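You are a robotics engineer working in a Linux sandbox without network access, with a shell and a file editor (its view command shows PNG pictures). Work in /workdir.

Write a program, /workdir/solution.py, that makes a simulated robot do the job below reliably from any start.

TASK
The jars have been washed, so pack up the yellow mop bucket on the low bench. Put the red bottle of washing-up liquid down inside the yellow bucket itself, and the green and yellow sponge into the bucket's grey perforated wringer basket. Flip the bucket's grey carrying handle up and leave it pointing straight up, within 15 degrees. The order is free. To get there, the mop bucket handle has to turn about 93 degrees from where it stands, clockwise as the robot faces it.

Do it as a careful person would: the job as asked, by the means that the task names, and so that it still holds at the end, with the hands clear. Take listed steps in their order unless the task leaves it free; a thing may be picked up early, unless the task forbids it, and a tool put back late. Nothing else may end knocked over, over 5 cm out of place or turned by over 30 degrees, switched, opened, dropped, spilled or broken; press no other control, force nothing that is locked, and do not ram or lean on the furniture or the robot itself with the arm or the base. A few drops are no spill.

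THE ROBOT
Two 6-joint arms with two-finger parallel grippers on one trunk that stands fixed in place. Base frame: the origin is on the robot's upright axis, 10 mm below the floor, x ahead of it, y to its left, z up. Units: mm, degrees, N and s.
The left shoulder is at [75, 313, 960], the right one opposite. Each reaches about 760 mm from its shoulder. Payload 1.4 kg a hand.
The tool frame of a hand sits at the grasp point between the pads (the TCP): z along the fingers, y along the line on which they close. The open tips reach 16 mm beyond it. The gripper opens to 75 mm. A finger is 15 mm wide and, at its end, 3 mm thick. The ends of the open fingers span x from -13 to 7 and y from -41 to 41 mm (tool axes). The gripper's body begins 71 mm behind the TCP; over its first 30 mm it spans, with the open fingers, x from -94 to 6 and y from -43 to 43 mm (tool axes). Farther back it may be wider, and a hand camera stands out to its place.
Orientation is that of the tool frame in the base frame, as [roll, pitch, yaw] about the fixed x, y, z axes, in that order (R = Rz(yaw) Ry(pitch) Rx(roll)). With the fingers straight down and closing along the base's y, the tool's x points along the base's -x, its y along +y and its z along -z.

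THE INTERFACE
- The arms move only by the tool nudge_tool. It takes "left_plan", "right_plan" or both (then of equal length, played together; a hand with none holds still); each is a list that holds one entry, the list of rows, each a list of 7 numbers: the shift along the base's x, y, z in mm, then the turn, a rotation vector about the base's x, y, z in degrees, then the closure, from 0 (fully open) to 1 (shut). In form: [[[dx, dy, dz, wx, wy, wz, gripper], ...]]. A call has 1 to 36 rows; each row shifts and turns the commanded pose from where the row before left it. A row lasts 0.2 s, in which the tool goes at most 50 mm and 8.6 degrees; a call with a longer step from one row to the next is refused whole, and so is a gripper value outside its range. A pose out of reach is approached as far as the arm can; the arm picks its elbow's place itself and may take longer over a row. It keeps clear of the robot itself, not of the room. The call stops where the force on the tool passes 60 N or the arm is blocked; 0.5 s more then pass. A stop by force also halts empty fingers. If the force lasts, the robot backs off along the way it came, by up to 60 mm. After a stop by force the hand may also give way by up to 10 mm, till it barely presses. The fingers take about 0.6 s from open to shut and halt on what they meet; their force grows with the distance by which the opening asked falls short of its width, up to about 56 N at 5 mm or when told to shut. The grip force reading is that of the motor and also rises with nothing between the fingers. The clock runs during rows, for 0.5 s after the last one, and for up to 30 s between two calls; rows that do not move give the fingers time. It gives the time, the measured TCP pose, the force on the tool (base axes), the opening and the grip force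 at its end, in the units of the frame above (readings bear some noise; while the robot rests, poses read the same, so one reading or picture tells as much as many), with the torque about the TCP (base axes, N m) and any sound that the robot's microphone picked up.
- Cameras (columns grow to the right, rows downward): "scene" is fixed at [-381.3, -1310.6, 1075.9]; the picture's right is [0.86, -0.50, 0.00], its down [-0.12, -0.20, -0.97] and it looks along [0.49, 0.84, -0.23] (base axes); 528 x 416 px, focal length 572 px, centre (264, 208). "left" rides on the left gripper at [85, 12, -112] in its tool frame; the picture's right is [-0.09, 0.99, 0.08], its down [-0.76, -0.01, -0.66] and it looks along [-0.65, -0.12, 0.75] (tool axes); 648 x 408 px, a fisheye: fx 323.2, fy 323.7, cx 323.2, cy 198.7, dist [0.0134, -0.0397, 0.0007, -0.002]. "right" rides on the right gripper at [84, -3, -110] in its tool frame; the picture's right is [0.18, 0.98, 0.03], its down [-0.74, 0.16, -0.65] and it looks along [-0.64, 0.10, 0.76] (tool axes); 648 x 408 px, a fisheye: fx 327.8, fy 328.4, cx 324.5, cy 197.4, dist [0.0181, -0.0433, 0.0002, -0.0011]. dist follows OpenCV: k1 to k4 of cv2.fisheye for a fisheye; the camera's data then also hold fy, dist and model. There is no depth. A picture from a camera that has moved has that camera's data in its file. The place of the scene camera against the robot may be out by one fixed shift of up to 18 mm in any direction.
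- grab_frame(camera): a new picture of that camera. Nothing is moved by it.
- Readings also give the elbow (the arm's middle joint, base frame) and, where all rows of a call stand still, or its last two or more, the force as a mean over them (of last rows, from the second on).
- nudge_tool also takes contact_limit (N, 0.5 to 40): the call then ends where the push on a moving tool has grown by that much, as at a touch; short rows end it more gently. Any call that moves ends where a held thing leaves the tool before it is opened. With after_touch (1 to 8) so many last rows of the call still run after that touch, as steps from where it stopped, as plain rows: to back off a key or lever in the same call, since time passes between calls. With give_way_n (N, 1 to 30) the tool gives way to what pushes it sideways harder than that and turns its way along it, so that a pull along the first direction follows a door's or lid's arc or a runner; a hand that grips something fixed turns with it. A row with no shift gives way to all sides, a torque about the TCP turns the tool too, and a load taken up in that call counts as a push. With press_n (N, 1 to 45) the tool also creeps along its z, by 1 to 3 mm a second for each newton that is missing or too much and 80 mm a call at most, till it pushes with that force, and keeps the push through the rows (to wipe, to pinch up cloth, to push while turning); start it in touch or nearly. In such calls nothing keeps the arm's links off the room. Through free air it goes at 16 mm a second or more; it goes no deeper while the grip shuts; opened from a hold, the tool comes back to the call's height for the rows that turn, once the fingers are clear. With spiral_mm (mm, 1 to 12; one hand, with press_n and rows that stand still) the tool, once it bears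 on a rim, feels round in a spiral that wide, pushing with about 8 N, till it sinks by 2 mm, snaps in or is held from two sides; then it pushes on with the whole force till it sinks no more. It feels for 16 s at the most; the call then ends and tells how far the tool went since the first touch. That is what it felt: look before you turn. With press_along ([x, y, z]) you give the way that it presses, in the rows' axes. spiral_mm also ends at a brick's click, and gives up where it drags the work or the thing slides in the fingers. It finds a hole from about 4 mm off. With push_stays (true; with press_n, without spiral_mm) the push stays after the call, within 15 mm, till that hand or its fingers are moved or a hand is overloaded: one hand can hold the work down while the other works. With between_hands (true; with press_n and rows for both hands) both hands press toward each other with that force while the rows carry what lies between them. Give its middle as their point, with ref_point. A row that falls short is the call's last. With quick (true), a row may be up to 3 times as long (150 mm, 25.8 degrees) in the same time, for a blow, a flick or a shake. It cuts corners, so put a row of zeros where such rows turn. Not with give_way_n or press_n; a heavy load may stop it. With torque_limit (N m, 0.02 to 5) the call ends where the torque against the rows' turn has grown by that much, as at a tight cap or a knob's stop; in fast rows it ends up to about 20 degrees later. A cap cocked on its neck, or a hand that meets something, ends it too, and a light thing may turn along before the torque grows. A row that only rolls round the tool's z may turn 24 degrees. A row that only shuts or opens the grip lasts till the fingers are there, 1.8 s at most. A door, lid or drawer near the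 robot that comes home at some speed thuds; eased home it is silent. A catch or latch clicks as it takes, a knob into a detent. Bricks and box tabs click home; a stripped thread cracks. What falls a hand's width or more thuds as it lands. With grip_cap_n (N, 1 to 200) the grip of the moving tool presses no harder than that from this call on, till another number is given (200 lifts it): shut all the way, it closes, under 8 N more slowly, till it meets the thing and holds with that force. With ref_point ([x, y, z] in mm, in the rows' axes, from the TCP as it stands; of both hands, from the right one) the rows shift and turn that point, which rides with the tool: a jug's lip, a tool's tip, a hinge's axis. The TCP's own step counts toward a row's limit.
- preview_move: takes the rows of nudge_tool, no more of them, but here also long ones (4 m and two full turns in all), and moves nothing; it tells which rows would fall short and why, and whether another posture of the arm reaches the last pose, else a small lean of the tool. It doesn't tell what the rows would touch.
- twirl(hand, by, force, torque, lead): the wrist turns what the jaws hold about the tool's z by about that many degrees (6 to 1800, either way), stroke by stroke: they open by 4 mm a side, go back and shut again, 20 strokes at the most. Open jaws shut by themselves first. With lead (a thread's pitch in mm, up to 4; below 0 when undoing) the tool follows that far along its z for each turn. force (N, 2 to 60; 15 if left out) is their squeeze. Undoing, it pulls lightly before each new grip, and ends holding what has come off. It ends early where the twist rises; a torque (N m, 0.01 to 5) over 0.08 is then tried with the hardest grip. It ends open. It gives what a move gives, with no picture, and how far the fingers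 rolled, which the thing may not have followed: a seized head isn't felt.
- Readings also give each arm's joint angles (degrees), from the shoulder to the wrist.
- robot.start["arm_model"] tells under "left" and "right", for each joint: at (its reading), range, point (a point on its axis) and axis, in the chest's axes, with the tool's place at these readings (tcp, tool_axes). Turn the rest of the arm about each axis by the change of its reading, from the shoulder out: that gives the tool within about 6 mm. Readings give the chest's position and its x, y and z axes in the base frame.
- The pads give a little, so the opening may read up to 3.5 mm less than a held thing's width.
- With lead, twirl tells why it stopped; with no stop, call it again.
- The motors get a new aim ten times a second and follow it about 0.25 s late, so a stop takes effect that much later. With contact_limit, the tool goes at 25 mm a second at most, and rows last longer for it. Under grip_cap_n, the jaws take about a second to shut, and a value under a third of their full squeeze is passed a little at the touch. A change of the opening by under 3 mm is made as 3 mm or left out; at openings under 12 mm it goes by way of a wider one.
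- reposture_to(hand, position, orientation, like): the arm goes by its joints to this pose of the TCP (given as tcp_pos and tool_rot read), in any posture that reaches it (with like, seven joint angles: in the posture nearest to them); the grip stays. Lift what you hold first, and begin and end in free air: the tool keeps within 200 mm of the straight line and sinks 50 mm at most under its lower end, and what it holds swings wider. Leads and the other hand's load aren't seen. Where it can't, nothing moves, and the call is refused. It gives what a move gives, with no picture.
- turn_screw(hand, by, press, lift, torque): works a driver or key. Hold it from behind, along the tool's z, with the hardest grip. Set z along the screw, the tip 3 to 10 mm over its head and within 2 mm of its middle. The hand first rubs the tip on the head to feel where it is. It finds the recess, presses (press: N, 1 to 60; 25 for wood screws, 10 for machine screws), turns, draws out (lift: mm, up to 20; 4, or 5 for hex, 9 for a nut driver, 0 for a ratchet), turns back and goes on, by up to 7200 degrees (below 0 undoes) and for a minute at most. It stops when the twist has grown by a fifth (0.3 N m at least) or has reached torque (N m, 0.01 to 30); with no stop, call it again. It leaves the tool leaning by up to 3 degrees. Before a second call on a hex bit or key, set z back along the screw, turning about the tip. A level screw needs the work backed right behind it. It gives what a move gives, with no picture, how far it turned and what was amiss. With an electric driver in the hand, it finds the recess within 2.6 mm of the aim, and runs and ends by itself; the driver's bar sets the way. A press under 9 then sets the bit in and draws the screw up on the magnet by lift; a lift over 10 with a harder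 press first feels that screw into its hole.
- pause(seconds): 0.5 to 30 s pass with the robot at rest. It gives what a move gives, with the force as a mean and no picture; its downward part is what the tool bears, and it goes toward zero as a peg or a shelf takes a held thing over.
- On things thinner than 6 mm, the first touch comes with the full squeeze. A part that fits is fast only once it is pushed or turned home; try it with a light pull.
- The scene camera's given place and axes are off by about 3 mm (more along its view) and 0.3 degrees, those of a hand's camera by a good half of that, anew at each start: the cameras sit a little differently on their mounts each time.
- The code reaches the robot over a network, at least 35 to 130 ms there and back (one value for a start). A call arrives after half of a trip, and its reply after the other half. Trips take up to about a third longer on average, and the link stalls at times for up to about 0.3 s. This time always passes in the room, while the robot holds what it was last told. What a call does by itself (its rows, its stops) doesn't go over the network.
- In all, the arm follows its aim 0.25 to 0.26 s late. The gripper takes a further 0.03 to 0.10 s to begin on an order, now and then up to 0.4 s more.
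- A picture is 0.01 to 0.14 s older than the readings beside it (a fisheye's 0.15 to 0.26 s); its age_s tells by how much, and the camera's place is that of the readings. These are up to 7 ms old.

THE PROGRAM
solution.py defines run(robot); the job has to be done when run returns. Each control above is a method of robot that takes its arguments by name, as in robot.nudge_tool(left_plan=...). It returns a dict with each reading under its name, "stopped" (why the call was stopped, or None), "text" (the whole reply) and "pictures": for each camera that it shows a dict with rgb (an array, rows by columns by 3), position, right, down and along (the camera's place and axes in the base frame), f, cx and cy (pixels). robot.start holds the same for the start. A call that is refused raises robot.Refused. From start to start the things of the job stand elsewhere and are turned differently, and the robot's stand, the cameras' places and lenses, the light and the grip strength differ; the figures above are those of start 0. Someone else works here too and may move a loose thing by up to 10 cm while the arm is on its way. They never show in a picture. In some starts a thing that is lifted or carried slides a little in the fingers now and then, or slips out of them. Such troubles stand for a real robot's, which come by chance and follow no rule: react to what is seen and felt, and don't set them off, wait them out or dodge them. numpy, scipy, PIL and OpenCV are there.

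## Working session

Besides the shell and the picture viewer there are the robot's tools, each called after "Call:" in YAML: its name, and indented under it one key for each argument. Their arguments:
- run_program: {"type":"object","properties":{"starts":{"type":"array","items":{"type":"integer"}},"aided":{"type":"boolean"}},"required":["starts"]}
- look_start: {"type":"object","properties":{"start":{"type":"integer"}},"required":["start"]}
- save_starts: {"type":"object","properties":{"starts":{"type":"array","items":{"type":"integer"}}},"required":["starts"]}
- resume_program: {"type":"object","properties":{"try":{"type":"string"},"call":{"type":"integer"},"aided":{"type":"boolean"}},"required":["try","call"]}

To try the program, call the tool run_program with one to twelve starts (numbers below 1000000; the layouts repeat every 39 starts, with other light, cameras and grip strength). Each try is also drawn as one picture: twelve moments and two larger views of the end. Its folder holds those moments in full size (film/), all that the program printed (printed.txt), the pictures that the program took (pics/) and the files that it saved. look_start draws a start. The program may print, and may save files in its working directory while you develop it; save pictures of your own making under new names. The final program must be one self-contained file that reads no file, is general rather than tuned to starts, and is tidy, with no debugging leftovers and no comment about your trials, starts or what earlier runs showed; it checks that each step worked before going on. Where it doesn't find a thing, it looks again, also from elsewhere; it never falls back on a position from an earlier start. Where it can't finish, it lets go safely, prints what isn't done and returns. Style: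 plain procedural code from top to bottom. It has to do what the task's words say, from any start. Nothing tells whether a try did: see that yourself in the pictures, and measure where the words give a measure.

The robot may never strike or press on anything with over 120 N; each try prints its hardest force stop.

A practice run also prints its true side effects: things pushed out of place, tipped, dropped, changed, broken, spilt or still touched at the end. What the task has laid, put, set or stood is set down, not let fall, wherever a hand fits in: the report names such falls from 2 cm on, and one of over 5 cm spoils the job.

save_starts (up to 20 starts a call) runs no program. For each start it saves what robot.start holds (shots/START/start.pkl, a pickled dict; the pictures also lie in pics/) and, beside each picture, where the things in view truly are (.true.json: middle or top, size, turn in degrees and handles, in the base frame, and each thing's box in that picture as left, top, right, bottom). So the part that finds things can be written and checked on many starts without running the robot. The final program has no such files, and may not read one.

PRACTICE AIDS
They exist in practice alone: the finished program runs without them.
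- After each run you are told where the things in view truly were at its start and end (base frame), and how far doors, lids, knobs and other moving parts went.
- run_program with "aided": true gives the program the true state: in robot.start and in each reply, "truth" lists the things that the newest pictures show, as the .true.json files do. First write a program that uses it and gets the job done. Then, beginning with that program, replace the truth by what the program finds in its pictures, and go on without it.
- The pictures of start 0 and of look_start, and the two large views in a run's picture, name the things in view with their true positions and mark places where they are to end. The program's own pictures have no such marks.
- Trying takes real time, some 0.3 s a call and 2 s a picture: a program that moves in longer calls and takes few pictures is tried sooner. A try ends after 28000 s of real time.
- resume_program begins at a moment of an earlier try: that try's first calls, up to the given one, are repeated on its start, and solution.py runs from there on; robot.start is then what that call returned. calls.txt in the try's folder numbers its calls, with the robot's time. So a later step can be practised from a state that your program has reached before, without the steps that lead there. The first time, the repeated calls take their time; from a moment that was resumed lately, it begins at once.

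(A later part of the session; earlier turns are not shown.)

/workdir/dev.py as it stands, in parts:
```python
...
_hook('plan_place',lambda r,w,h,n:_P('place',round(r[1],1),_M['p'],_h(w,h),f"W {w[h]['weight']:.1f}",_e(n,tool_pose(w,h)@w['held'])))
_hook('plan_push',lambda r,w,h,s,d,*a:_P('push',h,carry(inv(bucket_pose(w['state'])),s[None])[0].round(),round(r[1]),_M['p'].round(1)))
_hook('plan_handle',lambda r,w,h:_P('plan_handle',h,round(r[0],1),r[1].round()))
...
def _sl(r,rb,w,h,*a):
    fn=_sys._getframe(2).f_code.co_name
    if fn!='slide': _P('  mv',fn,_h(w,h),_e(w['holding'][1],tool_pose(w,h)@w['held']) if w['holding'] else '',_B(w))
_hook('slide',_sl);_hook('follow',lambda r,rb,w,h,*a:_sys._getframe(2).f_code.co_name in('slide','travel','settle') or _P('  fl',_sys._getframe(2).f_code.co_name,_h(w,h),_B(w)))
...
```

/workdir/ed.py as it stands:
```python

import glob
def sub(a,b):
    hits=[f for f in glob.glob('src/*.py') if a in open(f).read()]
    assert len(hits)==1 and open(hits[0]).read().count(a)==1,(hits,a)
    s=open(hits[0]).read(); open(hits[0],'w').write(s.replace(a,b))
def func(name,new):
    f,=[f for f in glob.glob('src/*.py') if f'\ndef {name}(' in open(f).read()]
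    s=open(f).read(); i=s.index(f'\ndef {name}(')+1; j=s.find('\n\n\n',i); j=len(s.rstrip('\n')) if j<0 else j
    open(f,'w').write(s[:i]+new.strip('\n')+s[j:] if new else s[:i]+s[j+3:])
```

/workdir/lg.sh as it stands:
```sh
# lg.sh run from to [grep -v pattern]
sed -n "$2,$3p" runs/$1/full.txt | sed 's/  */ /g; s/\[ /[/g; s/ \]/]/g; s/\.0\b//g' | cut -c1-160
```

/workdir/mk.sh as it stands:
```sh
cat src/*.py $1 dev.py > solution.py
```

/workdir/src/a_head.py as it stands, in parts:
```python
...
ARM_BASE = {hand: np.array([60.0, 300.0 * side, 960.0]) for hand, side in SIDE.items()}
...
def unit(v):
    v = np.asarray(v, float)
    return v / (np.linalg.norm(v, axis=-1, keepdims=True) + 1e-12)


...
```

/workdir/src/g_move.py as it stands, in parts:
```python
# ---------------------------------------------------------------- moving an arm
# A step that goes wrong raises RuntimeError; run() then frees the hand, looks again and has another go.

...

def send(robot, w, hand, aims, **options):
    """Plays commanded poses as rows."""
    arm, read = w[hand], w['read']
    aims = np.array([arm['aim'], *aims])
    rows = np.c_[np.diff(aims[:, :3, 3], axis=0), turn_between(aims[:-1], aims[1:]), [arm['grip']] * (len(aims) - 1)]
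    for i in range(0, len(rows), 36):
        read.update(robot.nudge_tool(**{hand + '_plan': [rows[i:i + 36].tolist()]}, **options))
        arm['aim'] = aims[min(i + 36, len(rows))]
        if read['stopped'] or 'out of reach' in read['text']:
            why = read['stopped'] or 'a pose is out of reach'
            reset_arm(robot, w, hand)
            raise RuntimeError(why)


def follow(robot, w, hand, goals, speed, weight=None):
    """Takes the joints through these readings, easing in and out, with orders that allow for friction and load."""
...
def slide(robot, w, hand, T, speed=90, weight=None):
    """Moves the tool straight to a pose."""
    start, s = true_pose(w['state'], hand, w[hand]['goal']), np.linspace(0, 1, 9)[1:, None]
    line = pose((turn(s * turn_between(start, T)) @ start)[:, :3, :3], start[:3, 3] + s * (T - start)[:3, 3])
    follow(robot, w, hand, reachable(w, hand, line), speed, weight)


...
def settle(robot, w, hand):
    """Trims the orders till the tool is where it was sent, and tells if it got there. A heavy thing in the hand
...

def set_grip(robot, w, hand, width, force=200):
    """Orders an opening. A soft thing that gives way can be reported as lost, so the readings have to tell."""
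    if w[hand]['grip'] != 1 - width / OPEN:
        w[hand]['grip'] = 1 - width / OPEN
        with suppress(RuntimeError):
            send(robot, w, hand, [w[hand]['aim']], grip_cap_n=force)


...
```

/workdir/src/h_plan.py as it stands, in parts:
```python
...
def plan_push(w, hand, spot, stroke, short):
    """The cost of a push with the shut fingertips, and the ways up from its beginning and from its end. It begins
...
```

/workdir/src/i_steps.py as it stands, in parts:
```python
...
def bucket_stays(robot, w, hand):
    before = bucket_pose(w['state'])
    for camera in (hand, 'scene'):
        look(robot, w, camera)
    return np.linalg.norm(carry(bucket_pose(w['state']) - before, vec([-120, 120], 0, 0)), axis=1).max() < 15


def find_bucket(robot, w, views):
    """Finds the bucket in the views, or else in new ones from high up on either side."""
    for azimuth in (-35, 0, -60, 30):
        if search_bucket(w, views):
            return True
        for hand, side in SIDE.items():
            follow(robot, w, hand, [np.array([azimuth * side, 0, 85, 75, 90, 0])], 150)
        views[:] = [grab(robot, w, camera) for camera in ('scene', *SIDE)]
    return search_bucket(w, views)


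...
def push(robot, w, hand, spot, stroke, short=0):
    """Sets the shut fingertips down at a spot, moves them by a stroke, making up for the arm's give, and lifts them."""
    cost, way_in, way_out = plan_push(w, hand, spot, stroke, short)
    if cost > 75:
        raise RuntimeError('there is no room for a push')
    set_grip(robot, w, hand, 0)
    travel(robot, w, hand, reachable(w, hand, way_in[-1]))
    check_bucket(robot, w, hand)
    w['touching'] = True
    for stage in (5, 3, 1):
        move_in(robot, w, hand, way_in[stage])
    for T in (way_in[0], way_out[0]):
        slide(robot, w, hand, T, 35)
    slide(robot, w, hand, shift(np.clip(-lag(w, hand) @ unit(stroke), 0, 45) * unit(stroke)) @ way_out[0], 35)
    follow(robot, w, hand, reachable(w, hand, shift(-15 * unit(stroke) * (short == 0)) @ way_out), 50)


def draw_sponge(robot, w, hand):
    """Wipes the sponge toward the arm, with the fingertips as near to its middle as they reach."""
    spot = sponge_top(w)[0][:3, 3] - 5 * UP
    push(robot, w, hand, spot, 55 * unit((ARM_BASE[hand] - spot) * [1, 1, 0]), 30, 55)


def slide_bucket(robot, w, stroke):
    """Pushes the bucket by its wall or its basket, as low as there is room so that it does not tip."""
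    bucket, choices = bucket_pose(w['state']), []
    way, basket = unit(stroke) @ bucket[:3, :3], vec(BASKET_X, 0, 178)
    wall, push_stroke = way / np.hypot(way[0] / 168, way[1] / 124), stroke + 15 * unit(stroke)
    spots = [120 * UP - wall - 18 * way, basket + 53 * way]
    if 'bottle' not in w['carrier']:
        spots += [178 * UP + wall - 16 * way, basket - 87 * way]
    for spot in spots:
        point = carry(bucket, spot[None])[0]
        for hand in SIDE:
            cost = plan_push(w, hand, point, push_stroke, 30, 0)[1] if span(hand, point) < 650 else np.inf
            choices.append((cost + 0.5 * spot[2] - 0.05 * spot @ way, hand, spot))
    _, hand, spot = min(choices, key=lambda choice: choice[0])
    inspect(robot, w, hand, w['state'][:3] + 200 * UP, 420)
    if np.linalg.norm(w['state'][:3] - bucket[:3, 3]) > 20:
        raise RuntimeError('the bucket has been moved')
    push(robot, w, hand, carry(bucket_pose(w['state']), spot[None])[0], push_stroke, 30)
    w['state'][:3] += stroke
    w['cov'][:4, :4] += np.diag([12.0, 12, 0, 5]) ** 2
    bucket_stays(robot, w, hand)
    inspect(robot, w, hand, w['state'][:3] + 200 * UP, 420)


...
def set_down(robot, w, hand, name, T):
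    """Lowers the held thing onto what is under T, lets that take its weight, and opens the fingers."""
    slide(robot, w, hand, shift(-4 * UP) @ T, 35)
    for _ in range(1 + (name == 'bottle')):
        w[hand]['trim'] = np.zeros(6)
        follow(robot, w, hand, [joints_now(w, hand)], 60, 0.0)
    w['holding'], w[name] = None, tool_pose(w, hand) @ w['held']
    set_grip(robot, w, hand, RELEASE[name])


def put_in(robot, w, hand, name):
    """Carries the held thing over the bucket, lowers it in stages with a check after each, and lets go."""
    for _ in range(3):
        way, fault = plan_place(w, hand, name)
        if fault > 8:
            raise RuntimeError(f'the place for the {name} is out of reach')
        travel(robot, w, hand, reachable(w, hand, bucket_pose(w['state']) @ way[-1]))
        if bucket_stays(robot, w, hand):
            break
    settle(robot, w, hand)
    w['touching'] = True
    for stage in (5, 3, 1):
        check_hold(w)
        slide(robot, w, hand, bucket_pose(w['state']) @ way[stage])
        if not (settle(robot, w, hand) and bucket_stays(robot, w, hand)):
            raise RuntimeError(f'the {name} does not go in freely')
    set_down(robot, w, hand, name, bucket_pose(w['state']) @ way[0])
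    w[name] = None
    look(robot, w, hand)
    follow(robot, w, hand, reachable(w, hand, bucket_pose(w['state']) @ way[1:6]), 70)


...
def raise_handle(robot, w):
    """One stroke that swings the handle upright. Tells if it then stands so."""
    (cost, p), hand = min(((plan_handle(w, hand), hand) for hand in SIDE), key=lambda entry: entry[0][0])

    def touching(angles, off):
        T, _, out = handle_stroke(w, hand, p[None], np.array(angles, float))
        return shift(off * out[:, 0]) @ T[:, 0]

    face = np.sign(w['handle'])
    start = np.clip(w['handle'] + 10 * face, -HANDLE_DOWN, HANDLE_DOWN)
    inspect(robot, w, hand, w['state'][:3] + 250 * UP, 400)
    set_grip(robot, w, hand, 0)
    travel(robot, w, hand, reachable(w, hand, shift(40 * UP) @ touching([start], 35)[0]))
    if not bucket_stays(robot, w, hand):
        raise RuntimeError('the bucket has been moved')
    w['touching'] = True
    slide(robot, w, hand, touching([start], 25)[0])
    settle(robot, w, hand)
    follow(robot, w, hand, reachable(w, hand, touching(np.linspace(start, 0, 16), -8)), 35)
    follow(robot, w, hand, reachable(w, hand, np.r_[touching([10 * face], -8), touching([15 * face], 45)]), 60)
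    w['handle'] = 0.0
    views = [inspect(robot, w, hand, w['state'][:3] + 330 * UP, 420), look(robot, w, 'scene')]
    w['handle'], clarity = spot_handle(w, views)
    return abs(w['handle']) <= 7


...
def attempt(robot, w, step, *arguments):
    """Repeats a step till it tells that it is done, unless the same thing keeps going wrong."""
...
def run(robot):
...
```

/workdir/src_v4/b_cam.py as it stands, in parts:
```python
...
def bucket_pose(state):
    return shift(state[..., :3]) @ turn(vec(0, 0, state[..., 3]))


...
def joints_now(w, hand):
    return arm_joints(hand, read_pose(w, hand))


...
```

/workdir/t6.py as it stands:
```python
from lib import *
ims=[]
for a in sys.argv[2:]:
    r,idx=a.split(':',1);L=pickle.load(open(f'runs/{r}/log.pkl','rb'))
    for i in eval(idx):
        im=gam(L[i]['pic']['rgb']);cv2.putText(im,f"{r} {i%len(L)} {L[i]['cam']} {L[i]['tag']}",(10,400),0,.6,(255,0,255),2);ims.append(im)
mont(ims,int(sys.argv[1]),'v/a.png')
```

```bash
cd /workdir && export OMP_NUM_THREADS=1 OPENBLAS_NUM_THREADS=1 && python - <<'E'
from ed import *
sub('''def set_grip(robot, w, hand, width, force=200):''','''def relax(robot, w, hand, weight=None):
    """Orders the arm to where it is, so that it no longer presses on anything."""
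    w[hand]['trim'] = np.zeros(6)
    follow(robot, w, hand, [joints_now(w, hand)], 60, weight)


def move_in(robot, w, hand, T):
    """Slides to a pose with little room round it, and makes sure that the hand gets there."""
    slide(robot, w, hand, T)
    if not settle(robot, w, hand):
        relax(robot, w, hand)
        raise RuntimeError('the hand is caught on something')


def set_grip(robot, w, hand, width):''')
sub("send(robot, w, hand, [w[hand]['aim']], grip_cap_n=force)","send(robot, w, hand, [w[hand]['aim']])")
sub("def send(robot, w, hand, aims, **options):","def send(robot, w, hand, aims):")
sub("[rows[i:i + 36].tolist()]}, **options))","[rows[i:i + 36].tolist()]}))")
sub("""        w[hand]['trim'] = np.zeros(6)
        follow(robot, w, hand, [joints_now(w, hand)], 60, 0.0)
""","""        relax(robot, w, hand, 0.0)
""")
sub("""        slide(robot, w, hand, bucket_pose(w['state']) @ way[stage])
        if not (settle(robot, w, hand) and bucket_stays(robot, w, hand)):
            raise RuntimeError(f'the {name} does not go in freely')
""","""        move_in(robot, w, hand, bucket_pose(w['state']) @ way[stage])
        check_bucket(robot, w, hand)
""")
sub("""    if not bucket_stays(robot, w, hand):
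        raise RuntimeError('the bucket has been moved')
    w['touching'] = True
    slide(robot, w, hand, touching([start], 25)[0])
    settle(robot, w, hand)
""","""    check_bucket(robot, w, hand)
    w['touching'] = True
    move_in(robot, w, hand, touching([start], 25)[0])
""")
sub("def find_bucket(robot, w, views):","""def check_bucket(robot, w, hand):
    if not bucket_stays(robot, w, hand):
        raise RuntimeError('the bucket has moved')


def find_bucket(robot, w, views):""")
sub("55 * unit((ARM_BASE[hand] - spot) * [1, 1, 0]), 30, 55)","55 * unit((ARM_BASE[hand] - spot) * [1, 1, 0]), 55)")
sub("plan_push(w, hand, point, push_stroke, 30, 0)[1]","plan_push(w, hand, point, push_stroke, 0)[0]")
sub("spot[None])[0], push_stroke, 30)","spot[None])[0], push_stroke)")
sub("        raise RuntimeError('the bucket has been moved')","        raise RuntimeError('the bucket has moved')")
sub("run() then frees the hand","attempt() then frees the hand")
E
grep -n "set_grip(" src/*.py | cut -c1-150
```

```text
src/g_move.py:131:def set_grip(robot, w, hand, width):
src/i_steps.py:11:    set_grip(robot, w, hand, OPEN)
src/i_steps.py:79:    set_grip(robot, w, hand, 0)
src/i_steps.py:154:        set_grip(robot, w, hand, 0 if name == 'bottle' else 22 + 29 * abs(w[name][2, 2]))
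src/i_steps.py:156:        set_grip(robot, w, hand, OPEN)
src/i_steps.py:171:    set_grip(robot, w, hand, RELEASE[name])
src/i_steps.py:245:    set_grip(robot, w, hand, 0)
```

```bash
cd /workdir && sed -i "s/s\[None\])\[0\].round(),round(r\[1\]),_M/s[None])[0].round(),round(r[0]),_M/" dev.py && sed -i "s/    if fn!='slide': _P('  mv',fn,/    if fn=='move_in': fn=_sys._getframe(3).f_code.co_name\n    if fn!='slide': _P('  mv',fn,/" dev.py && sh mk.sh && python -c "import solution"
```

```text
(no output)
```

Call:
run_program:
  starts: [23,19,26,27,28,30,31,32,33,35,37,38]
  aided: true

```text
start 23: the program ran to its end; ended at 410 s after 168 calls; force stops 0; side effects: none; picture: runs/023_start23/film.png
truly, at the start (base frame, mm): washing-up liquid middle [440.0, 278.0, 489.0], turned -169.0 degrees; sponge middle [398.0, -251.0, 393.0]; mop bucket handle middle [546.0, -112.0, 618.0], turned to 93.0 degrees (shut 93.0, open -93.0); jar lid middle [541.0, -500.0, 794.0], turned -98.0 degrees
truly, at the end (base frame, mm): washing-up liquid middle [449.0, -13.0, 493.0], turned -129.0 degrees; sponge middle [605.0, -34.0, 550.0]; mop bucket handle middle [548.0, -20.0, 716.0], turned to -0.7 degrees (shut 93.0, open -93.0); jar lid middle [541.0, -500.0, 794.0], turned -98.0 degrees
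truly, parts that move: mop bucket handle turns from 93 (shut) to -93 (open) degrees: 93 at the start, -0.7 to 93 on the way, -0.7 at the end
Done: the bucket is packed and its handle is up.

start 19: the program ran to its end; ended at 458 s after 185 calls; force stops 0; side effects: none; picture: runs/023_start19/film.png
truly, at the start (base frame, mm): washing-up liquid middle [551.0, 301.0, 492.0], turned -80.0 degrees; mop bucket top [475.0, 44.0, 383.0], turned -6.0 degrees; sponge middle [501.0, -204.0, 395.0]; mop bucket top [630.0, 29.0, 536.0], turned -6.0 degrees; mop bucket handle middle [556.0, -57.0, 620.0], turned to 93.0 degrees (shut 93.0, open -93.0)
truly, at the end (base frame, mm): washing-up liquid middle [459.0, 34.0, 496.0], turned -98.0 degrees; sponge middle [622.0, 6.0, 552.0]; mop bucket top [625.0, 3.0, 536.0], turned -10.0 degrees; mop bucket handle middle [562.0, 14.0, 718.0], turned to -0.0 degrees (shut 93.0, open -93.0)
truly, parts that move: mop bucket handle turns from 93 (shut) to -93 (open) degrees: 93 at the start, -0 to 93 on the way, -0 at the end
Done: the bucket is packed and its handle is up.

start 26: the program ran to its end; ended at 431 s after 181 calls; force stops 0; side effects: none; picture: runs/023_start26/film.png
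truly, at the start (base frame, mm): washing-up liquid middle [463.0, 415.0, 496.0], turned 7.0 degrees; mop bucket top [412.0, 141.0, 387.0], turned -4.0 degrees; sponge middle [513.0, -199.0, 399.0]; mop bucket top [567.0, 130.0, 540.0], turned -4.0 degrees; mop bucket handle middle [496.0, 42.0, 624.0], turned to 93.0 degrees (shut 93.0, open -93.0)
truly, at the end (base frame, mm): washing-up liquid middle [409.0, 136.0, 500.0], turned -40.0 degrees; sponge middle [562.0, 127.0, 572.0]; mop bucket top [568.0, 110.0, 540.0], turned -6.0 degrees; mop bucket handle middle [504.0, 116.0, 722.0], turned to 0.6 degrees (shut 93.0, open -93.0); jar lid middle [584.0, -486.0, 800.0], turned -59.0 degrees
truly, parts that move: mop bucket handle turns from 93 (shut) to -93 (open) degrees: 93 at the start, 0.6 to 93 on the way, 0.6 at the end
Done: the bucket is packed and its handle is up.

start 27: the program ran to its end; ended at 336 s after 148 calls; force stops 0; side effects: none; picture: runs/023_start27/film.png
truly, at the start (base frame, mm): washing-up liquid middle [492.0, 355.0, 492.0], turned 129.0 degrees; mop bucket top [555.0, 97.0, 383.0], turned -99.0 degrees; sponge middle [569.0, -263.0, 396.0]; mop bucket top [530.0, -56.0, 536.0], turned -99.0 degrees; mop bucket handle middle [449.0, 23.0, 620.0], turned to 93.0 degrees (shut 93.0, open -93.0)
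truly, at the end (base frame, mm): washing-up liquid middle [558.0, 107.0, 496.0], turned 30.0 degrees; sponge middle [539.0, -70.0, 567.0]; mop bucket top [530.0, -58.0, 536.0], turned -100.0 degrees; mop bucket handle middle [540.0, 6.0, 718.0], turned to 0.2 degrees (shut 93.0, open -93.0); jar lid middle [554.0, -521.0, 796.0], turned -52.0 degrees
truly, parts that move: mop bucket handle turns from 93 (shut) to -93 (open) degrees: 93 at the start, 0.2 to 93 on the way, 0.2 at the end
Done: the bucket is packed and its handle is up.

start 28: the program ran to its end; ended at 329 s after 143 calls; force stops 0; side effects: none; picture: runs/023_start28/film.png
truly, at the start (base frame, mm): washing-up liquid middle [512.0, 354.0, 501.0], turned -42.0 degrees; mop bucket top [550.0, 137.0, 392.0], turned -88.0 degrees; sponge middle [494.0, -224.0, 405.0]; mop bucket top [556.0, -17.0, 545.0], turned -88.0 degrees; mop bucket handle middle [461.0, 43.0, 629.0], turned to 93.0 degrees (shut 93.0, open -93.0)
truly, at the end (base frame, mm): washing-up liquid middle [553.0, 149.0, 505.0], turned -119.0 degrees; sponge middle [577.0, -22.0, 562.0]; mop bucket top [583.0, -18.0, 545.0], turned -81.0 degrees; mop bucket handle middle [574.0, 46.0, 727.0], turned to -0.7 degrees (shut 93.0, open -93.0); jar lid middle [624.0, -562.0, 805.0], turned -56.0 degrees
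truly, parts that move: mop bucket handle turns from 93 (shut) to -93 (open) degrees: 93 at the start, -0.7 to 93 on the way, -0.7 at the end
Done: the bucket is packed and its handle is up.

start 30: the program ran to its end; ended at 831 s after 301 calls; force stops 0; side effects: none; picture: runs/023_start30/film.png
truly, at the start (base frame, mm): washing-up liquid middle [460.0, 301.0, 488.0], turned -36.0 degrees; mop bucket top [648.0, 21.0, 379.0], turned -151.0 degrees; sponge middle [387.0, -304.0, 392.0]; mop bucket top [512.0, -55.0, 532.0], turned -151.0 degrees; mop bucket handle middle [524.0, 58.0, 617.0], turned to 93.0 degrees (shut 93.0, open -93.0)
truly, at the end (base frame, mm): washing-up liquid middle [503.0, 303.0, 488.0], turned -35.0 degrees; sponge middle [488.0, -9.0, 549.0]; mop bucket top [489.0, -16.0, 532.0], turned -180.0 degrees; mop bucket handle middle [554.0, -14.0, 714.0], turned to 1.2 degrees (shut 93.0, open -93.0); jar lid middle [527.0, -585.0, 792.0], turned -131.0 degrees
truly, parts that move: mop bucket handle turns from 93 (shut) to -93 (open) degrees: 93 at the start, 1.2 to 93 on the way, 1.2 at the end
Mishap: the place for the bottle is out of reach
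Mishap: the place for the bottle is out of reach
Mishap: the place for the bottle is out of reach
Mishap: the place for the bottle is out of reach
Not done: putting the bottle in.

start 31: the program ran to its end; ended at 468 s after 188 calls; force stops 0; side effects: sponge was dropped, not set down; sponge was let fall 20 cm into its place; picture: runs/023_start31/film.png
truly, at the start (base frame, mm): washing-up liquid middle [431.0, 313.0, 503.0], turned -49.0 degrees; sponge middle [461.0, -145.0, 407.0]; mop bucket top [610.0, 108.0, 548.0], turned 9.0 degrees; mop bucket handle middle [561.0, 7.0, 632.0], turned to 93.0 degrees (shut 93.0, open -93.0)
truly, at the end (base frame, mm): washing-up liquid middle [445.0, 100.0, 507.0], turned -9.0 degrees; sponge middle [593.0, 96.0, 595.0]; mop bucket top [608.0, 109.0, 548.0], turned 5.0 degrees; mop bucket handle middle [544.0, 102.0, 730.0], turned to 0.6 degrees (shut 93.0, open -93.0); jar lid middle [577.0, -506.0, 808.0], turned -141.0 degrees
truly, parts that move: mop bucket handle turns from 93 (shut) to -93 (open) degrees: 93 at the start, 0.6 to 93 on the way, 0.6 at the end
Mishap: the hand is caught on something
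Mishap: the sponge has slipped out
Done: the bucket is packed and its handle is up.

start 32: the program ran to its end; ended at 285 s after 136 calls; force stops 0; side effects: none; picture: runs/023_start32/film.png
truly, at the start (base frame, mm): washing-up liquid middle [611.0, 265.0, 500.0], turned 139.0 degrees; sponge middle [385.0, -214.0, 404.0]; mop bucket top [644.0, 37.0, 545.0], turned -8.0 degrees; mop bucket handle middle [568.0, -46.0, 629.0], turned to 93.0 degrees (shut 93.0, open -93.0)
truly, at the end (base frame, mm): washing-up liquid middle [488.0, 60.0, 504.0], turned 150.0 degrees; sponge middle [644.0, 38.0, 561.0]; mop bucket top [645.0, 34.0, 545.0], turned -7.0 degrees; mop bucket handle middle [580.0, 39.0, 727.0], turned to 2.7 degrees (shut 93.0, open -93.0); jar lid middle [466.0, -570.0, 805.0], turned -104.0 degrees
truly, parts that move: mop bucket handle turns from 93 (shut) to -93 (open) degrees: 93 at the start, 2.7 to 93 on the way, 2.7 at the end
Done: the bucket is packed and its handle is up.

start 33: the program ran to its end; ended at 459 s after 183 calls; force stops 0; side effects: none; picture: runs/023_start33/film.png
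truly, at the start (base frame, mm): washing-up liquid middle [442.0, 402.0, 501.0], turned 98.0 degrees; sponge middle [456.0, -275.0, 405.0]; mop bucket top [616.0, 29.0, 546.0], turned -86.0 degrees; mop bucket handle middle [519.0, 87.0, 630.0], turned to 93.0 degrees (shut 93.0, open -93.0)
truly, at the end (base frame, mm): washing-up liquid middle [587.0, 185.0, 505.0], turned 41.0 degrees; sponge middle [605.0, 26.0, 562.0]; mop bucket top [611.0, 31.0, 546.0], turned -85.0 degrees; mop bucket handle middle [604.0, 95.0, 728.0], turned to 0.2 degrees (shut 93.0, open -93.0); jar lid middle [507.0, -556.0, 806.0], turned -48.0 degrees
truly, parts that move: mop bucket handle turns from 93 (shut) to -93 (open) degrees: 93 at the start, 0.2 to 93 on the way, 0.2 at the end
Done: the bucket is packed and its handle is up.

start 35: the program ran to its end; ended at 286 s after 123 calls; force stops 0; side effects: none; picture: runs/023_start35/film.png
truly, at the start (base frame, mm): washing-up liquid middle [478.0, 335.0, 499.0], turned -55.0 degrees; mop bucket top [554.0, -18.0, 391.0], turned 89.0 degrees; sponge middle [447.0, -293.0, 403.0]; mop bucket top [556.0, 137.0, 544.0], turned 89.0 degrees; mop bucket handle middle [648.0, 71.0, 628.0], turned to 93.0 degrees (shut 93.0, open -93.0)
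truly, at the end (base frame, mm): washing-up liquid middle [519.0, -20.0, 503.0], turned 0.0 degrees; sponge middle [557.0, 140.0, 560.0]; mop bucket top [556.0, 137.0, 544.0], turned 89.0 degrees; mop bucket handle middle [564.0, 72.0, 725.0], turned to 5.3 degrees (shut 93.0, open -93.0); jar lid middle [587.0, -606.0, 804.0], turned -131.0 degrees
truly, parts that move: mop bucket handle turns from 93 (shut) to -93 (open) degrees: 93 at the start, 5.3 to 93 on the way, 5.3 at the end
Done: the bucket is packed and its handle is up.

start 37: the program ran to its end; ended at 307 s after 126 calls; force stops 0; side effects: none; picture: runs/023_start37/film.png
truly, at the start (base frame, mm): washing-up liquid middle [437.0, 335.0, 486.0], turned -76.0 degrees; sponge middle [463.0, -241.0, 389.0]; mop bucket top [620.0, 10.0, 530.0], turned -80.0 degrees; mop bucket handle middle [518.0, 59.0, 614.0], turned to 93.0 degrees (shut 93.0, open -93.0)
truly, at the end (base frame, mm): washing-up liquid middle [583.0, 168.0, 490.0], turned -140.0 degrees; sponge middle [622.0, 14.0, 546.0]; mop bucket top [619.0, 10.0, 530.0], turned -81.0 degrees; mop bucket handle middle [608.0, 74.0, 712.0], turned to 0.3 degrees (shut 93.0, open -93.0); jar lid middle [471.0, -554.0, 790.0], turned -111.0 degrees
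truly, parts that move: mop bucket handle turns from 93 (shut) to -93 (open) degrees: 93 at the start, 0.3 to 93 on the way, 0.3 at the end
Done: the bucket is packed and its handle is up.

start 38: the program ran to its end; ended at 394 s after 168 calls; force stops 0; side effects: none; picture: runs/023_start38/film.png
truly, at the start (base frame, mm): washing-up liquid middle [592.0, 350.0, 486.0], turned 26.0 degrees; mop bucket top [481.0, 11.0, 377.0], turned 12.0 degrees; sponge middle [443.0, -197.0, 389.0]; mop bucket top [633.0, 43.0, 530.0], turned 12.0 degrees; mop bucket handle middle [589.0, -61.0, 614.0], turned to 93.0 degrees (shut 93.0, open -93.0)
truly, at the end (base frame, mm): washing-up liquid middle [582.0, 60.0, 402.0], turned -107.0 degrees; mop bucket top [475.0, 21.0, 377.0], turned 12.0 degrees; sponge middle [625.0, 62.0, 546.0]; mop bucket top [627.0, 54.0, 530.0], turned 12.0 degrees; mop bucket handle middle [563.0, 39.0, 712.0], turned to 0.7 degrees (shut 93.0, open -93.0); jar lid middle [458.0, -531.0, 790.0], turned -68.0 degrees
truly, parts that move: mop bucket handle turns from 93 (shut) to -93 (open) degrees: 93 at the start, 0.7 to 93 on the way, 0.7 at the end
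! 133 heard: thud
Mishap: stopped in row 8 (left hand): the held thing left the tool; the commanded pose is 
Done: the bucket is packed and its handle is up.
```

```bash
cd /workdir && grep -v "mv pick_up\|refit\|settle\|mv set_down\|fl relax\|mv free" runs/023_start30/full.txt > /tmp/f.txt; sed -n 5,48p /tmp/f.txt | sed 's/  */ /g; s/\[ /[/g; s/ \]/]/g; s/\.0\b//g' | cut -c1-140
```

```text
[8 c18 t62] spot sponge right [-1.5 1.5 0.] dyaw 1 tilt 0/15 0.68 B [4.2 3.7 -2.] [569, -23] 93
[10 c22 t80] spot bottle left [0.4 4.9 -0.2] dyaw -1 tilt 0/0 -0.19 B [4.6 4. -2.2] [569, -23] 93
[10 c22 t80] plan bottle left [0. 8.5] q [-7. 74. 123. -65. 67. -21.] held [67. 0. 60.]
[10 c22 t80] plan bottle left [0. 4.] q [9. 69. 108. -19. 122. 60.] held [54. 0. 72.]
[10 c22 t80] plan bottle left [0. 2.1] q [7. 68. 110. -23. 117. 51.] held [51. 0. 74.]
[10 c22 t80] plan bottle left [0. 1.2] q [4. 68. 116. -38. 105. 25.] held [50. 0. 75.]
[10 c22 t80] plan bottle left [0. 0.3] q [3. 67. 115. -34. 102. 23.] held [46. 0. 77.]
[10 c22 t80] push left [117. 0. 178.] 50 [-5.7 17.1 -61.3 0.1 2.7 0.]
[10 c22 t80] push right [117. 0. 178.] 30 [4.1 1.8 -31.4 0.1 1. -0.]
[10 c22 t80] push left [152. 0. 178.] 122 [-27.3 26.6 -46.7 0.2 10.6 0.1]
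[10 c22 t80] push right [152. 0. 178.] 153 [46.4 65.5 94.4 0.3 6.5 -0.1]
[10 c22 t80] push left [-22. 0. 178.] 116 [18.1 33.8 112.9 0.1 0.2 -0.1]
[10 c22 t80] push right [-22. 0. 178.] 133 [13.2 21.9 -113.3 0.5 1.8 0.]
[11 c25 t126] push right [117. 0. 178.] 30 [4.5 1.6 -30.5 0.1 0.9 0.]
[13 c30 t132] mv push r lag [-1.4 -0.9 -2.5] w 0 33.6 B [4.4 3.8 -2.6] [569, -23] 93
[13 c32 t135] mv push r lag [0.8 0.9 0.5] w 0 34 B [4.4 3.8 -2.6] [569, -23] 93
[13 c33 t137] mv push r lag [-1.9 -0.2 -1.3] w 0 33.8 B [4.4 3.8 -2.6] [569, -23] 93
[13 c34 t139] mv push r lag [-0.9 1.4 1.3] w 0 34 B [4.4 3.8 -2.6] [569, -23] 93
[13 c36 t153] mv push r lag [44.6 28.3 11.3] w 0 34.3 B [54.4 4.8 -19.6] [519, -24] 93
[13 c37 t157] mv push r lag [26. 19.6 6.6] w 0 33.4 B [139.4 42.8 -41.6] [434, -62] 93
[13 c39 t166] fl push r lag [-1.3 -1.6 -1.] w 0 34.1 B [31.4 53.8 -2.6] [542, -73] 93
drawn [-78.3 -44.3 0.] [-26.7 -50.4 0.7] 196 B [4.7 3.4 -1.9] [542, -73] 93
[18 c48 t187] spot bottle left [1.6 5.7 0.1] dyaw 2 tilt 0/0 -0.21 B [4.9 3.4 -1.9] [542, -73] 93
[18 c48 t187] plan bottle left [0. 10.5] q [12. 71. 114. -36. 130. 52.] held [67. 0. 61.]
[18 c48 t187] plan bottle left [0. 6.8] q [11. 71. 112. -29. 129. 57.] held [63. 0. 64.]
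[18 c48 t187] plan bottle left [0. 4.6] q [9. 69. 114. -34. 120. 46.] held [58. 0. 69.]
[18 c48 t187] plan bottle left [0. 2.5] q [4. 69. 119. -44. 103. 19.] held [53. 0. 73.]
[18 c48 t187] plan bottle left [0. 2.] q [3. 68. 117. -40. 102. 19.] held [50. 0. 75.]
[18 c48 t187] push left [117. 0. 178.] 51 [5.4 15.5 -46.4 0. 1.2 0.]
[18 c48 t187] push right [117. 0. 178.] 29 [3.7 2.6 -18. 0. 6.3 -0.]
[18 c48 t187] push left [152. -0. 178.] 139 [-34.9 28.1 -31.2 0.1 10.6 -0.]
[18 c48 t187] push right [152. -0. 178.] 104 [6.4 -12.4 8.3 0.1 16.4 0.1]
[18 c48 t187] push left [-22. -0. 178.] 115 [13. 32.7 114.9 0.1 0. -0.1]
[18 c48 t187] push right [-22. -0. 178.] 132 [2.1 19.3 -113.9 0.1 2.5 -0.]
[19 c51 t219] push right [117. 0. 178.] 30 [4.1 2.5 -17.3 0.2 3.1 -0.]
[21 c56 t225] mv push r lag [-3.6 -2. -4.1] w 0 38.6 B [4.9 3.3 -1.7] [542, -73] 93
[21 c60 t231] mv push r lag [-0.7 0.4 -0.2] w 0 38.7 B [4.9 3.3 -1.7] [542, -73] 93
[21 c61 t232] mv push r lag [-0.4 0.8 -1.5] w 0 38.1 B [4.9 3.3 -1.7] [542, -73] 93
[21 c62 t234] mv push r lag [-1. 0.7 -1.2] w 0 38.9 B [4.9 3.3 -1.7] [542, -73] 93
[21 c64 t244] mv push r lag [44.6 19.1 8.4] w 0 37.8 B [48.9 5.3 -17.7] [498, -75] 93
[21 c65 t247] mv push r lag [46.1 24.2 8.8] w 0 38.8 B [99.9 9.3 -32.7] [447, -79] 93
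[21 c67 t256] fl push r lag [-0.9 -3.9 -1.1] w 0 38.5 B [46.9 22.3 -1.7] [500, -92] 93
drawn [-77.5 -21.9 0.] [-69.7 -69.8 0.9] 190 B [3.9 3. -1.5] [500, -92] 93
[26 c76 t276] spot bottle left [2.7 6.2 0.5] dyaw -3 tilt 0/0 -0.25 B [3.9 3. -1.5] [500, -92] 93
```

```bash
cd /workdir && n=$(grep -n Mishap runs/023_start31/full.txt | head -1| cut -d: -f1); sh lg.sh 023_start31 $((n-16)) $((n+10)); n=$(grep -n Mishap runs/023_start38/full.txt | head -1| cut -d: -f1); sh lg.sh 023_start38 $((n-6)) $((n+3))
```

```text
[10 c21 t69] plan sponge right [0. 11.5] q [20. 116. 37. 12. 95. 23.] held [21. -0. -2.]
[10 c21 t69] plan sponge right [0. 7.4] q [19. 116. 36. 16. 91. 23.] held [7. -0. 4.]
[10 c21 t69] plan sponge right [0. 4.8] q [19. 116. 36. 16. 91. 23.] held [6. -0. 4.]
[10 c21 t69] plan sponge right [0. 4.4] q [20. 116. 37. 18. 92. 24.] held [-2. -0. 4.]
[10 c21 t69] plan sponge right [0. 4.4] q [20. 116. 36. 19. 91. 24.] held [-7. -0. 6.]
[10 c21 t69] plan sponge right [0. 0.] q [28. 109. 80. -47. 109. 23.] held [-15. -0. 16.]
[10 c21 t69] push left [12. -0. 178.] 49 [-1.7 15.3 -18. 0. 0.9 0.]
[10 c21 t69] push right [12. -0. 178.] 176 [-15.3 66. 12.5 0.7 2.8 -0.]
[10 c21 t69] push left [-152. 0. 178.] 32 [12.3 -19.2 -72.8 0. 0.1 0.]
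[10 c21 t69] push right [-152. 0. 178.] 31 [21.4 11.2 13.1 0. 0.8 0.]
[11 c23 t103] push right [-152. -0. 178.] 31 [21.4 11.3 13.2 0. 0.9 0.]
[13 c28 t109] mv push r lag [0.5 0.7 -0.9] w 0 45.7 B [3.1 -0.6 -1.4] [546, 98] 93
[13 c29 t110] mv push r lag [-0. 0.4 0.6] w 0 45.9 B [3.1 -0.6 -1.4] [546, 98] 93
[13 c30 t112] mv push r lag [17.4 17.7 30.3] w 0 45.2 B [-7.9 -10.6 -1.4] [557, 108] 93
[13 c33 t116] settle r lag [19.9 18.5 27.1] w 0 44.6 0
[13 c34 t120] fl relax r lag [1.8 3.7 5.4] w 0 45.1 B [-9.9 -13.6 -1.4] [559, 111] 93
Mishap: the hand is caught on something
[14 c36 t123] mv rise r lag [-4.9 -2.6 -6.4] w 0 45.2 B [1.9 -1.9 -1.2] [559, 111] 93
[15 c39 t130] spot sponge right [-0.2 -3.5 1.6] dyaw -1 tilt 0/16 0.58 B [2.2 -2.1 -1.4] [559, 111] 93
[15 c39 t130] plan sponge right [0. 15.4] q [20. 116. 37. 10. 96. 23.] held [28. -0. -5.]
[15 c39 t130] plan sponge right [0. 10.7] q [20. 115. 37. 14. 94. 23.] held [14. -0. 1.]
[15 c39 t130] plan sponge right [0. 8.1] q [19. 116. 36. 16. 92. 24.] held [7. -0. 3.]
[15 c39 t130] plan sponge right [0. 5.7] q [19. 116. 36. 17. 92. 24.] held [4. -0. 3.]
[15 c39 t130] plan sponge right [0. 3.9] q [20. 115. 38. 17. 92. 24.] held [-2. -0. 5.]
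[15 c39 t130] plan sponge right [0. 0.] q [29. 111. 82. -55. 112. 25.] held [-17. -0. 22.]
[15 c39 t130] push left [12. -0. 178.] 63 [-5.8 17.5 -11. 0. 0.3 0.]
[15 c39 t130] push left [-152. 0. 178.] 30 [11.8 -16.6 -66.5 0.1 0.1 -0.]
[43 c118 t302] mv pick_up l lag [-0.3 1.2 -0.6] w 75 0 B [-1.5 2.7 4.1] [565, 40] 93
[44 c120 t304] grip pick_up l lag [-0.1 1.5 -0.6] w 29.7 50.3 B [-1.5 2.7 4.1] [565, 40] 93
[44 c121 t308] mv pick_up l lag [25.8 2. 24.9] w 29.7 50.8 [2.7 5.3 7.8] dyaw 2 tilt 5/5 B [-1.5 2.7 4.1] [565, 40] 93
[44 c125 t313] place 0 [-97.8 5.2 30.9 0. -0. -0.] l lag [-2.4 0.6 -1.5] w 29.7 50.3 W 3.7 [1.6 6.6 5.1] dyaw 3 tilt 0/1
[46 c131 t327] mv put_in l lag [-0.2 -0.2 -1.3] w 23 50.5 [6.5 -6.9 12.8] dyaw 2 tilt 0/4 B [-2. 1.8 4.1] [565, 40] 93
! 133 heard: thud
Mishap: stopped in row 8 (left hand): the held thing left the tool; the commanded pose is now the measured one
[50 c139 t336] packed bottle True [25.1 14.3 26.8] 90 B [-2.5 0.8 2.2] [563, 40] 93
[54 c143 t336] plan_handle left 7 [-53. 35. 32. 2. 0. 0. 0.]
[54 c143 t336] plan_handle right 0.2 [-2. 32. 39. 8. -5. -1. -4.]
```

```bash
cd /workdir && cat > t39.py <<'E'
import glob,re,sys,numpy as np
for f in sorted(p for a in sys.argv[1:] for p in glob.glob(f'runs/{a}/full.txt')):
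    out=[];last=None;cur=[]
    for l in open(f):
        if re.search(r'\] push ',l): last=' '.join(l.split('push ')[1].split());last=last[0]+last[last.index('['):last.rindex('[')]
        m=re.search(r'(?:mv|fl) (?:push|draw_bucket|drag_bucket) . lag \[(.*?)\].* B \[(.*?)\]',l)
        if m: cur.append((round(np.linalg.norm([float(x) for x in m[1].split()])),float(m[2].split()[2])))
        elif cur and 'settle' not in l and 'SEARCH' not in l and 'grip' not in l and 'relax' not in l:
            if '29.]' not in last: print(f.split('/')[1].replace('start',''),last.replace('[ ','[').replace('.]',']').replace('. ',' '),'lag',max(c[0] for c in cur),'up',round(cur[0][1]-min(c[1] for c in cur)),re.sub(r'\.\d*','',' '.join(l.split()).split('B')[0])[:50])
            cur=[]
E
python t39.py '020*' '021*' '022*' '023*'
```

```text
020_0 [[527.2 83.1 588.5] [-124.6 37 0 ] 15  lag 50 up 21 drawn 115 89 164 
020_0 [[440.2 102.7 588.6] [-43.2 12.6 0 ] 0  lag 43 up 0 drawn 30 106 165 
020_0 [[422.1 102.2 587.8] [-28.3 7.6 0 ] 0  lag 33 up 0 drawn 14 108 165 
020_0 [[357.8 119.9 507 ] [119 -32.6 -0 ] 4  lag 48 up 0 drawn -108 11 167 
020_0 [[578.5 -182.7 416.1] [-53.6 -12.1 0 ] 1  lag 12 up 0 [62 c173 t442] packed sponge False [ 67 251 21] 15
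020_1 [[450.4 30 577.2] [-84.9 -3.3 0 ] 0  lag 43 up 0 drawn 70 67 184 
020_1 [[320.1 11.5 496.1] [82.1 6.4 -0 ] 45  lag 7 up 0 ! 109 the left forearm leant on something, up to 6
020_1 [[320.1 11.5 496.1] [82.1 6.4 -0 ] 45  lag 22 up 0 ! 110 the left forearm leant on something, up to 8
020_1 [[320.1 11.5 496.1] [82.1 6.4 -0 ] 45  lag 35 up 0 drawn -67 15 187 
020_2 [[403.5 108.1 581.2] [-45 -0.7 -0 ] 9  lag 44 up 6 drawn -30 -26 2 
020_2 [[345.1 104.6 503.8] [41.4 1.7 0 ] 7  lag 25 up 0 drawn 26 4 1 
020_34 [[512.2 -74.2 589.2] [-17.7 -62.6 -0 ] 16  lag 28 up 0 drawn -50 -62 77 
020_34 [[489.8 -165.6 509.2] [17.3 75.5 0 ] 42  lag 9 up 0 drawn 62 1 74 
020_4 [[413.3 69.1 576.9] [-44.4 7.4 0 ] 0  lag 36 up 4 drawn 30 24 169 
020_5 [[446.5 247.1 583 ] [-104.9 -4.1 0 ] 0  lag 52 up 0 drawn 90 88 181 
020_5 [[295.3 238.5 501.6] [103.1 2.4 -0 ] 7  lag 24 up 0 drawn -88 -1 182 
020_5 [[448 236.7 581.4] [-105 -3 0] 0  lag 56 up 0 drawn 90 77 182 
020_5 [[307.5 223.2 500.2] [91.7 3.3 -0 ] 4  lag 25 up 0 drawn -77 2 180 
020_6 [[359 196.8 583.8] [-85 -2.5 -0 ] 10  lag 22 up 1 drawn -70 -71 1 
020_6 [[255.5 201.1 503.5] [86.4 1.7 0 ] 8  lag 11 up 0 drawn 71 -2 -1 
020_9 [[381.4 48 580.8] [-64.6 -6.8 -0 ] 8  lag 12 up 0 drawn -50 -54 7 
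021_1 l[117 -0 178] 29  lag 33 up 6 drawn [-70 -2 0 ] [-76 -6 -0] 186 
021_1 r[186 -2 120] 26  lag 55 up 0 drawn [75 6 0 ] [-15 12 -2 ] 186 
021_12 l[117 0 178] 29  lag 34 up 0 drawn [-30 0 0 ] [-32 -6 0] 179 
021_12 r[176 44 120] 10  lag 45 up 0 drawn [32 7 -0 ] [-22 1 -0 ] 175 
021_9 l[-152 -0 178] 52  lag 7 up 0 drawn [-29 -3 -0 ] [-29 -15 0] 5 
021_9 r[-163 -68 120] 7  lag 5 up 0 drawn [28 15 -0 ] [-9 4 0] 0 
022_14 l[117 -0 178] 29  lag 23 up 0 drawn [-29 -2 0 ] [-32 -7 0] 184 
022_14 r[183 26 120] 11  lag 21 up 0 drawn [31 6 -0 ] [-12 -1 0] 184 
022_17 l[117 -0 178] 29  lag 19 up 0 drawn [-29 -4 0 ] [-32 -10 0] 187 
022_17 r[180 34 120] 6  lag 40 up 0 drawn [32 10 -0 ] [-1 1 0] 187 
022_19 l[-152 0 178] 61  lag 58 up 3 drawn [-114 11 -0 ] [-100 3 0] 354 
022_19 l[-185 -15 120] 51  lag 18 up 0 drawn [100 -3 -0 ] [ -3 -33 0] 344 
022_19 r[25 -141 120] 5  lag 16 up 0 drawn [ 3 33 -0 ] [7 1 0] 345 
022_20 l[-152 0 178] 62  lag 61 up 0 drawn [-49 10 -0 ] [-45 13 0] -11 
022_20 l[-152 0 178] 52  lag 21 up 0 drawn [-49 9 -0 ] [-106 15 0] -9 
022_20 l[-186 -3 120] 29  lag 23 up 0 drawn [106 -15 0 ] [ -7 -24 -0] -15 
022_20 r[-8 -142 120] 5  lag 23 up 0 drawn [ 8 24 0 ] [-1 -9 0 ] -11 
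022_21 l[12 0 178] 36  lag 74 up 2 drawn [-110 31 -0 ] [-98 25 0] 340 
022_21 l[-184 -20 120] 10  lag 18 up 0 drawn [ 97 -24 -0 ] [-4 -3 1] 338 
022_23 r[-152 -0 178] 60  lag 20 up 0 drawn [-90 -1 -0 ] [-99 -5 0] 3 
022_23 l[-22 -1 178] 48  lag 136 up 0 Mishap: stopped in row 16 (left hand): the force o
022_23 r[-82 92 178] 53  lag 77 up 0 drawn [-95 75 -0 ] [ 7 -11 0] 0 
023_19 l[-152 0 178] 28  lag 25 up 2 drawn [-114 11 -0 ] [-109 16 0] 357 
023_19 l[-185 17 120] 28  lag 18 up 0 drawn [109 -16 -0 ] [ -4 -20 0] 351 
023_23 r[-152 0 178] 31  lag 23 up 0 drawn [-115 -1 -0 ] [-118 6 0] 0 
023_23 l[-22 5 178] 41  lag 18 up 0 drawn [118 -6 -0 ] [ 3 -0 0] -9 
023_26 l[-152 0 178] 33  lag 23 up 1 drawn [-114 8 -0 ] [-112 12 1] 0 
023_26 l[-184 20 120] 28  lag 9 up 0 drawn [112 -12 -0 ] [ 1 -19 1] -6 
023_30 r[117 0 178] 30  lag 54 up 39 drawn [-78 -44 0 ] [-26 -50 0] 196 
023_30 r[117 0 178] 30  lag 53 up 31 drawn [-77 -21 0 ] [-69 -69 0] 190 
023_30 r[117 0 178] 30  lag 42 up 14 drawn [-38 -6 0 ] [-89 -97 1 ] 178 
023_30 r[104 117 120] 4  lag 34 up 0 drawn [89 97 -0 ] [-16 8 1 ] 180 
023_31 r[-152 -0 178] 31  lag 39 up 0 Mishap: the hand is caught on something
023_31 l[-152 -0 178] 31  lag 16 up 0 drawn [-113 -16 -0 ] [-109 -6 0] 11 
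023_31 l[-22 11 178] 36  lag 18 up 0 drawn [109 7 -0] [-5 3 0] 5 
023_33 l[-186 0 120] 8  lag 18 up 0 drawn [ 7 -114 0 ] [ -1 -113 -0] 271 
023_33 r[186 -6 120] 12  lag 21 up 0 drawn [ 1 112 0 ] [-7 2 -0] 275 
023_38 r[-152 0 178] 28  lag 38 up 0 drawn [-68 -13 -0 ] [-75 -15 -0] 10 
023_38 r[-186 -6 120] 22  lag 23 up 0 drawn [75 15 0 ] [-4 10 -0] 12 
```

```bash
cd /workdir && export OMP_NUM_THREADS=1 OPENBLAS_NUM_THREADS=1; n=$(grep -n "Mishap: the sponge" runs/023_start31/full.txt | head -1| cut -d: -f1); sh lg.sh 023_start31 $((n-12)) $((n+1)); python t6.py 3 '023_start31:[26,27,28]'
```

```text
[18 c54 t208] fl push l lag [-0.6 1.7 -0.4] w 0 39.9 B [121.6 17.3 -0.8] [440, 92] 93
drawn [-113.8 -16.5 -0.] [-109.2 -6.7 0.2] 11 B [0.3 -0.8 -0.7] [440, 92] 93
[27 c67 t229] spot sponge right [-0.2 -2.2 2.4] dyaw -1 tilt 0/16 0.59 B [1.1 -1. -0.6] [440, 92] 93
[27 c67 t229] plan sponge right [0. 0.] q [29. 111. 81. -54. 111. 24.] held [-17. -1. 21.]
[28 c69 t242] refit sponge [-3.2 3.2 -1.4] 0.94 was [-0.2 -2.2 2.4] dyaw -1 tilt 0/16 B [1.1 -1. -0.6] [440, 92] 93
[28 c70 t243] mv pick_up r lag [-3.7 -2.9 -1.7] w 74.9 0.1 B [1.1 -1. -0.6] [440, 92] 93
[29 c73 t245] refit sponge [-0.3 2.2 23.2] 0.62 was [-3.4 1. 0.9] dyaw -1 tilt 0/16 B [1.1 -1. -0.6] [440, 92] 93
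[29 c74 t247] mv pick_up r lag [0.2 -0.4 0.4] w 74.9 0.1 B [1.1 -1. -0.6] [440, 92] 93
[29 c75 t251] mv pick_up r lag [-0.7 0.2 -1.5] w 74.9 0.1 B [1.1 -1. -0.6] [440, 92] 93
[30 c77 t252] grip pick_up r lag [-0.6 0.2 -1.9] w 51.1 2 B [1.1 -1. -0.6] [440, 92] 93
[30 c78 t254] mv pick_up r lag [-1.4 -1.5 -1.6] w 51.1 1.7 [-3.5 1.4 27.3] dyaw 1 tilt 0/18 B [1.1 -1. -0.6] [440, 92] 93
[30 c79 t255] place 0 [-14.7 1.6 0. 1.6 22.2 13. 0. -0.1] r lag [-0.9 -0.8 0.1] w 51.1 1.7 W 0 [-4. 1.2 28.1] dyaw 1 tilt 0/19
Mishap: the sponge has slipped out
[38 c91 t272] packed sponge True [51.4 -5.9 207.3] 51 B [1.4 -0.9 -0.3] [440, 92] 93
```

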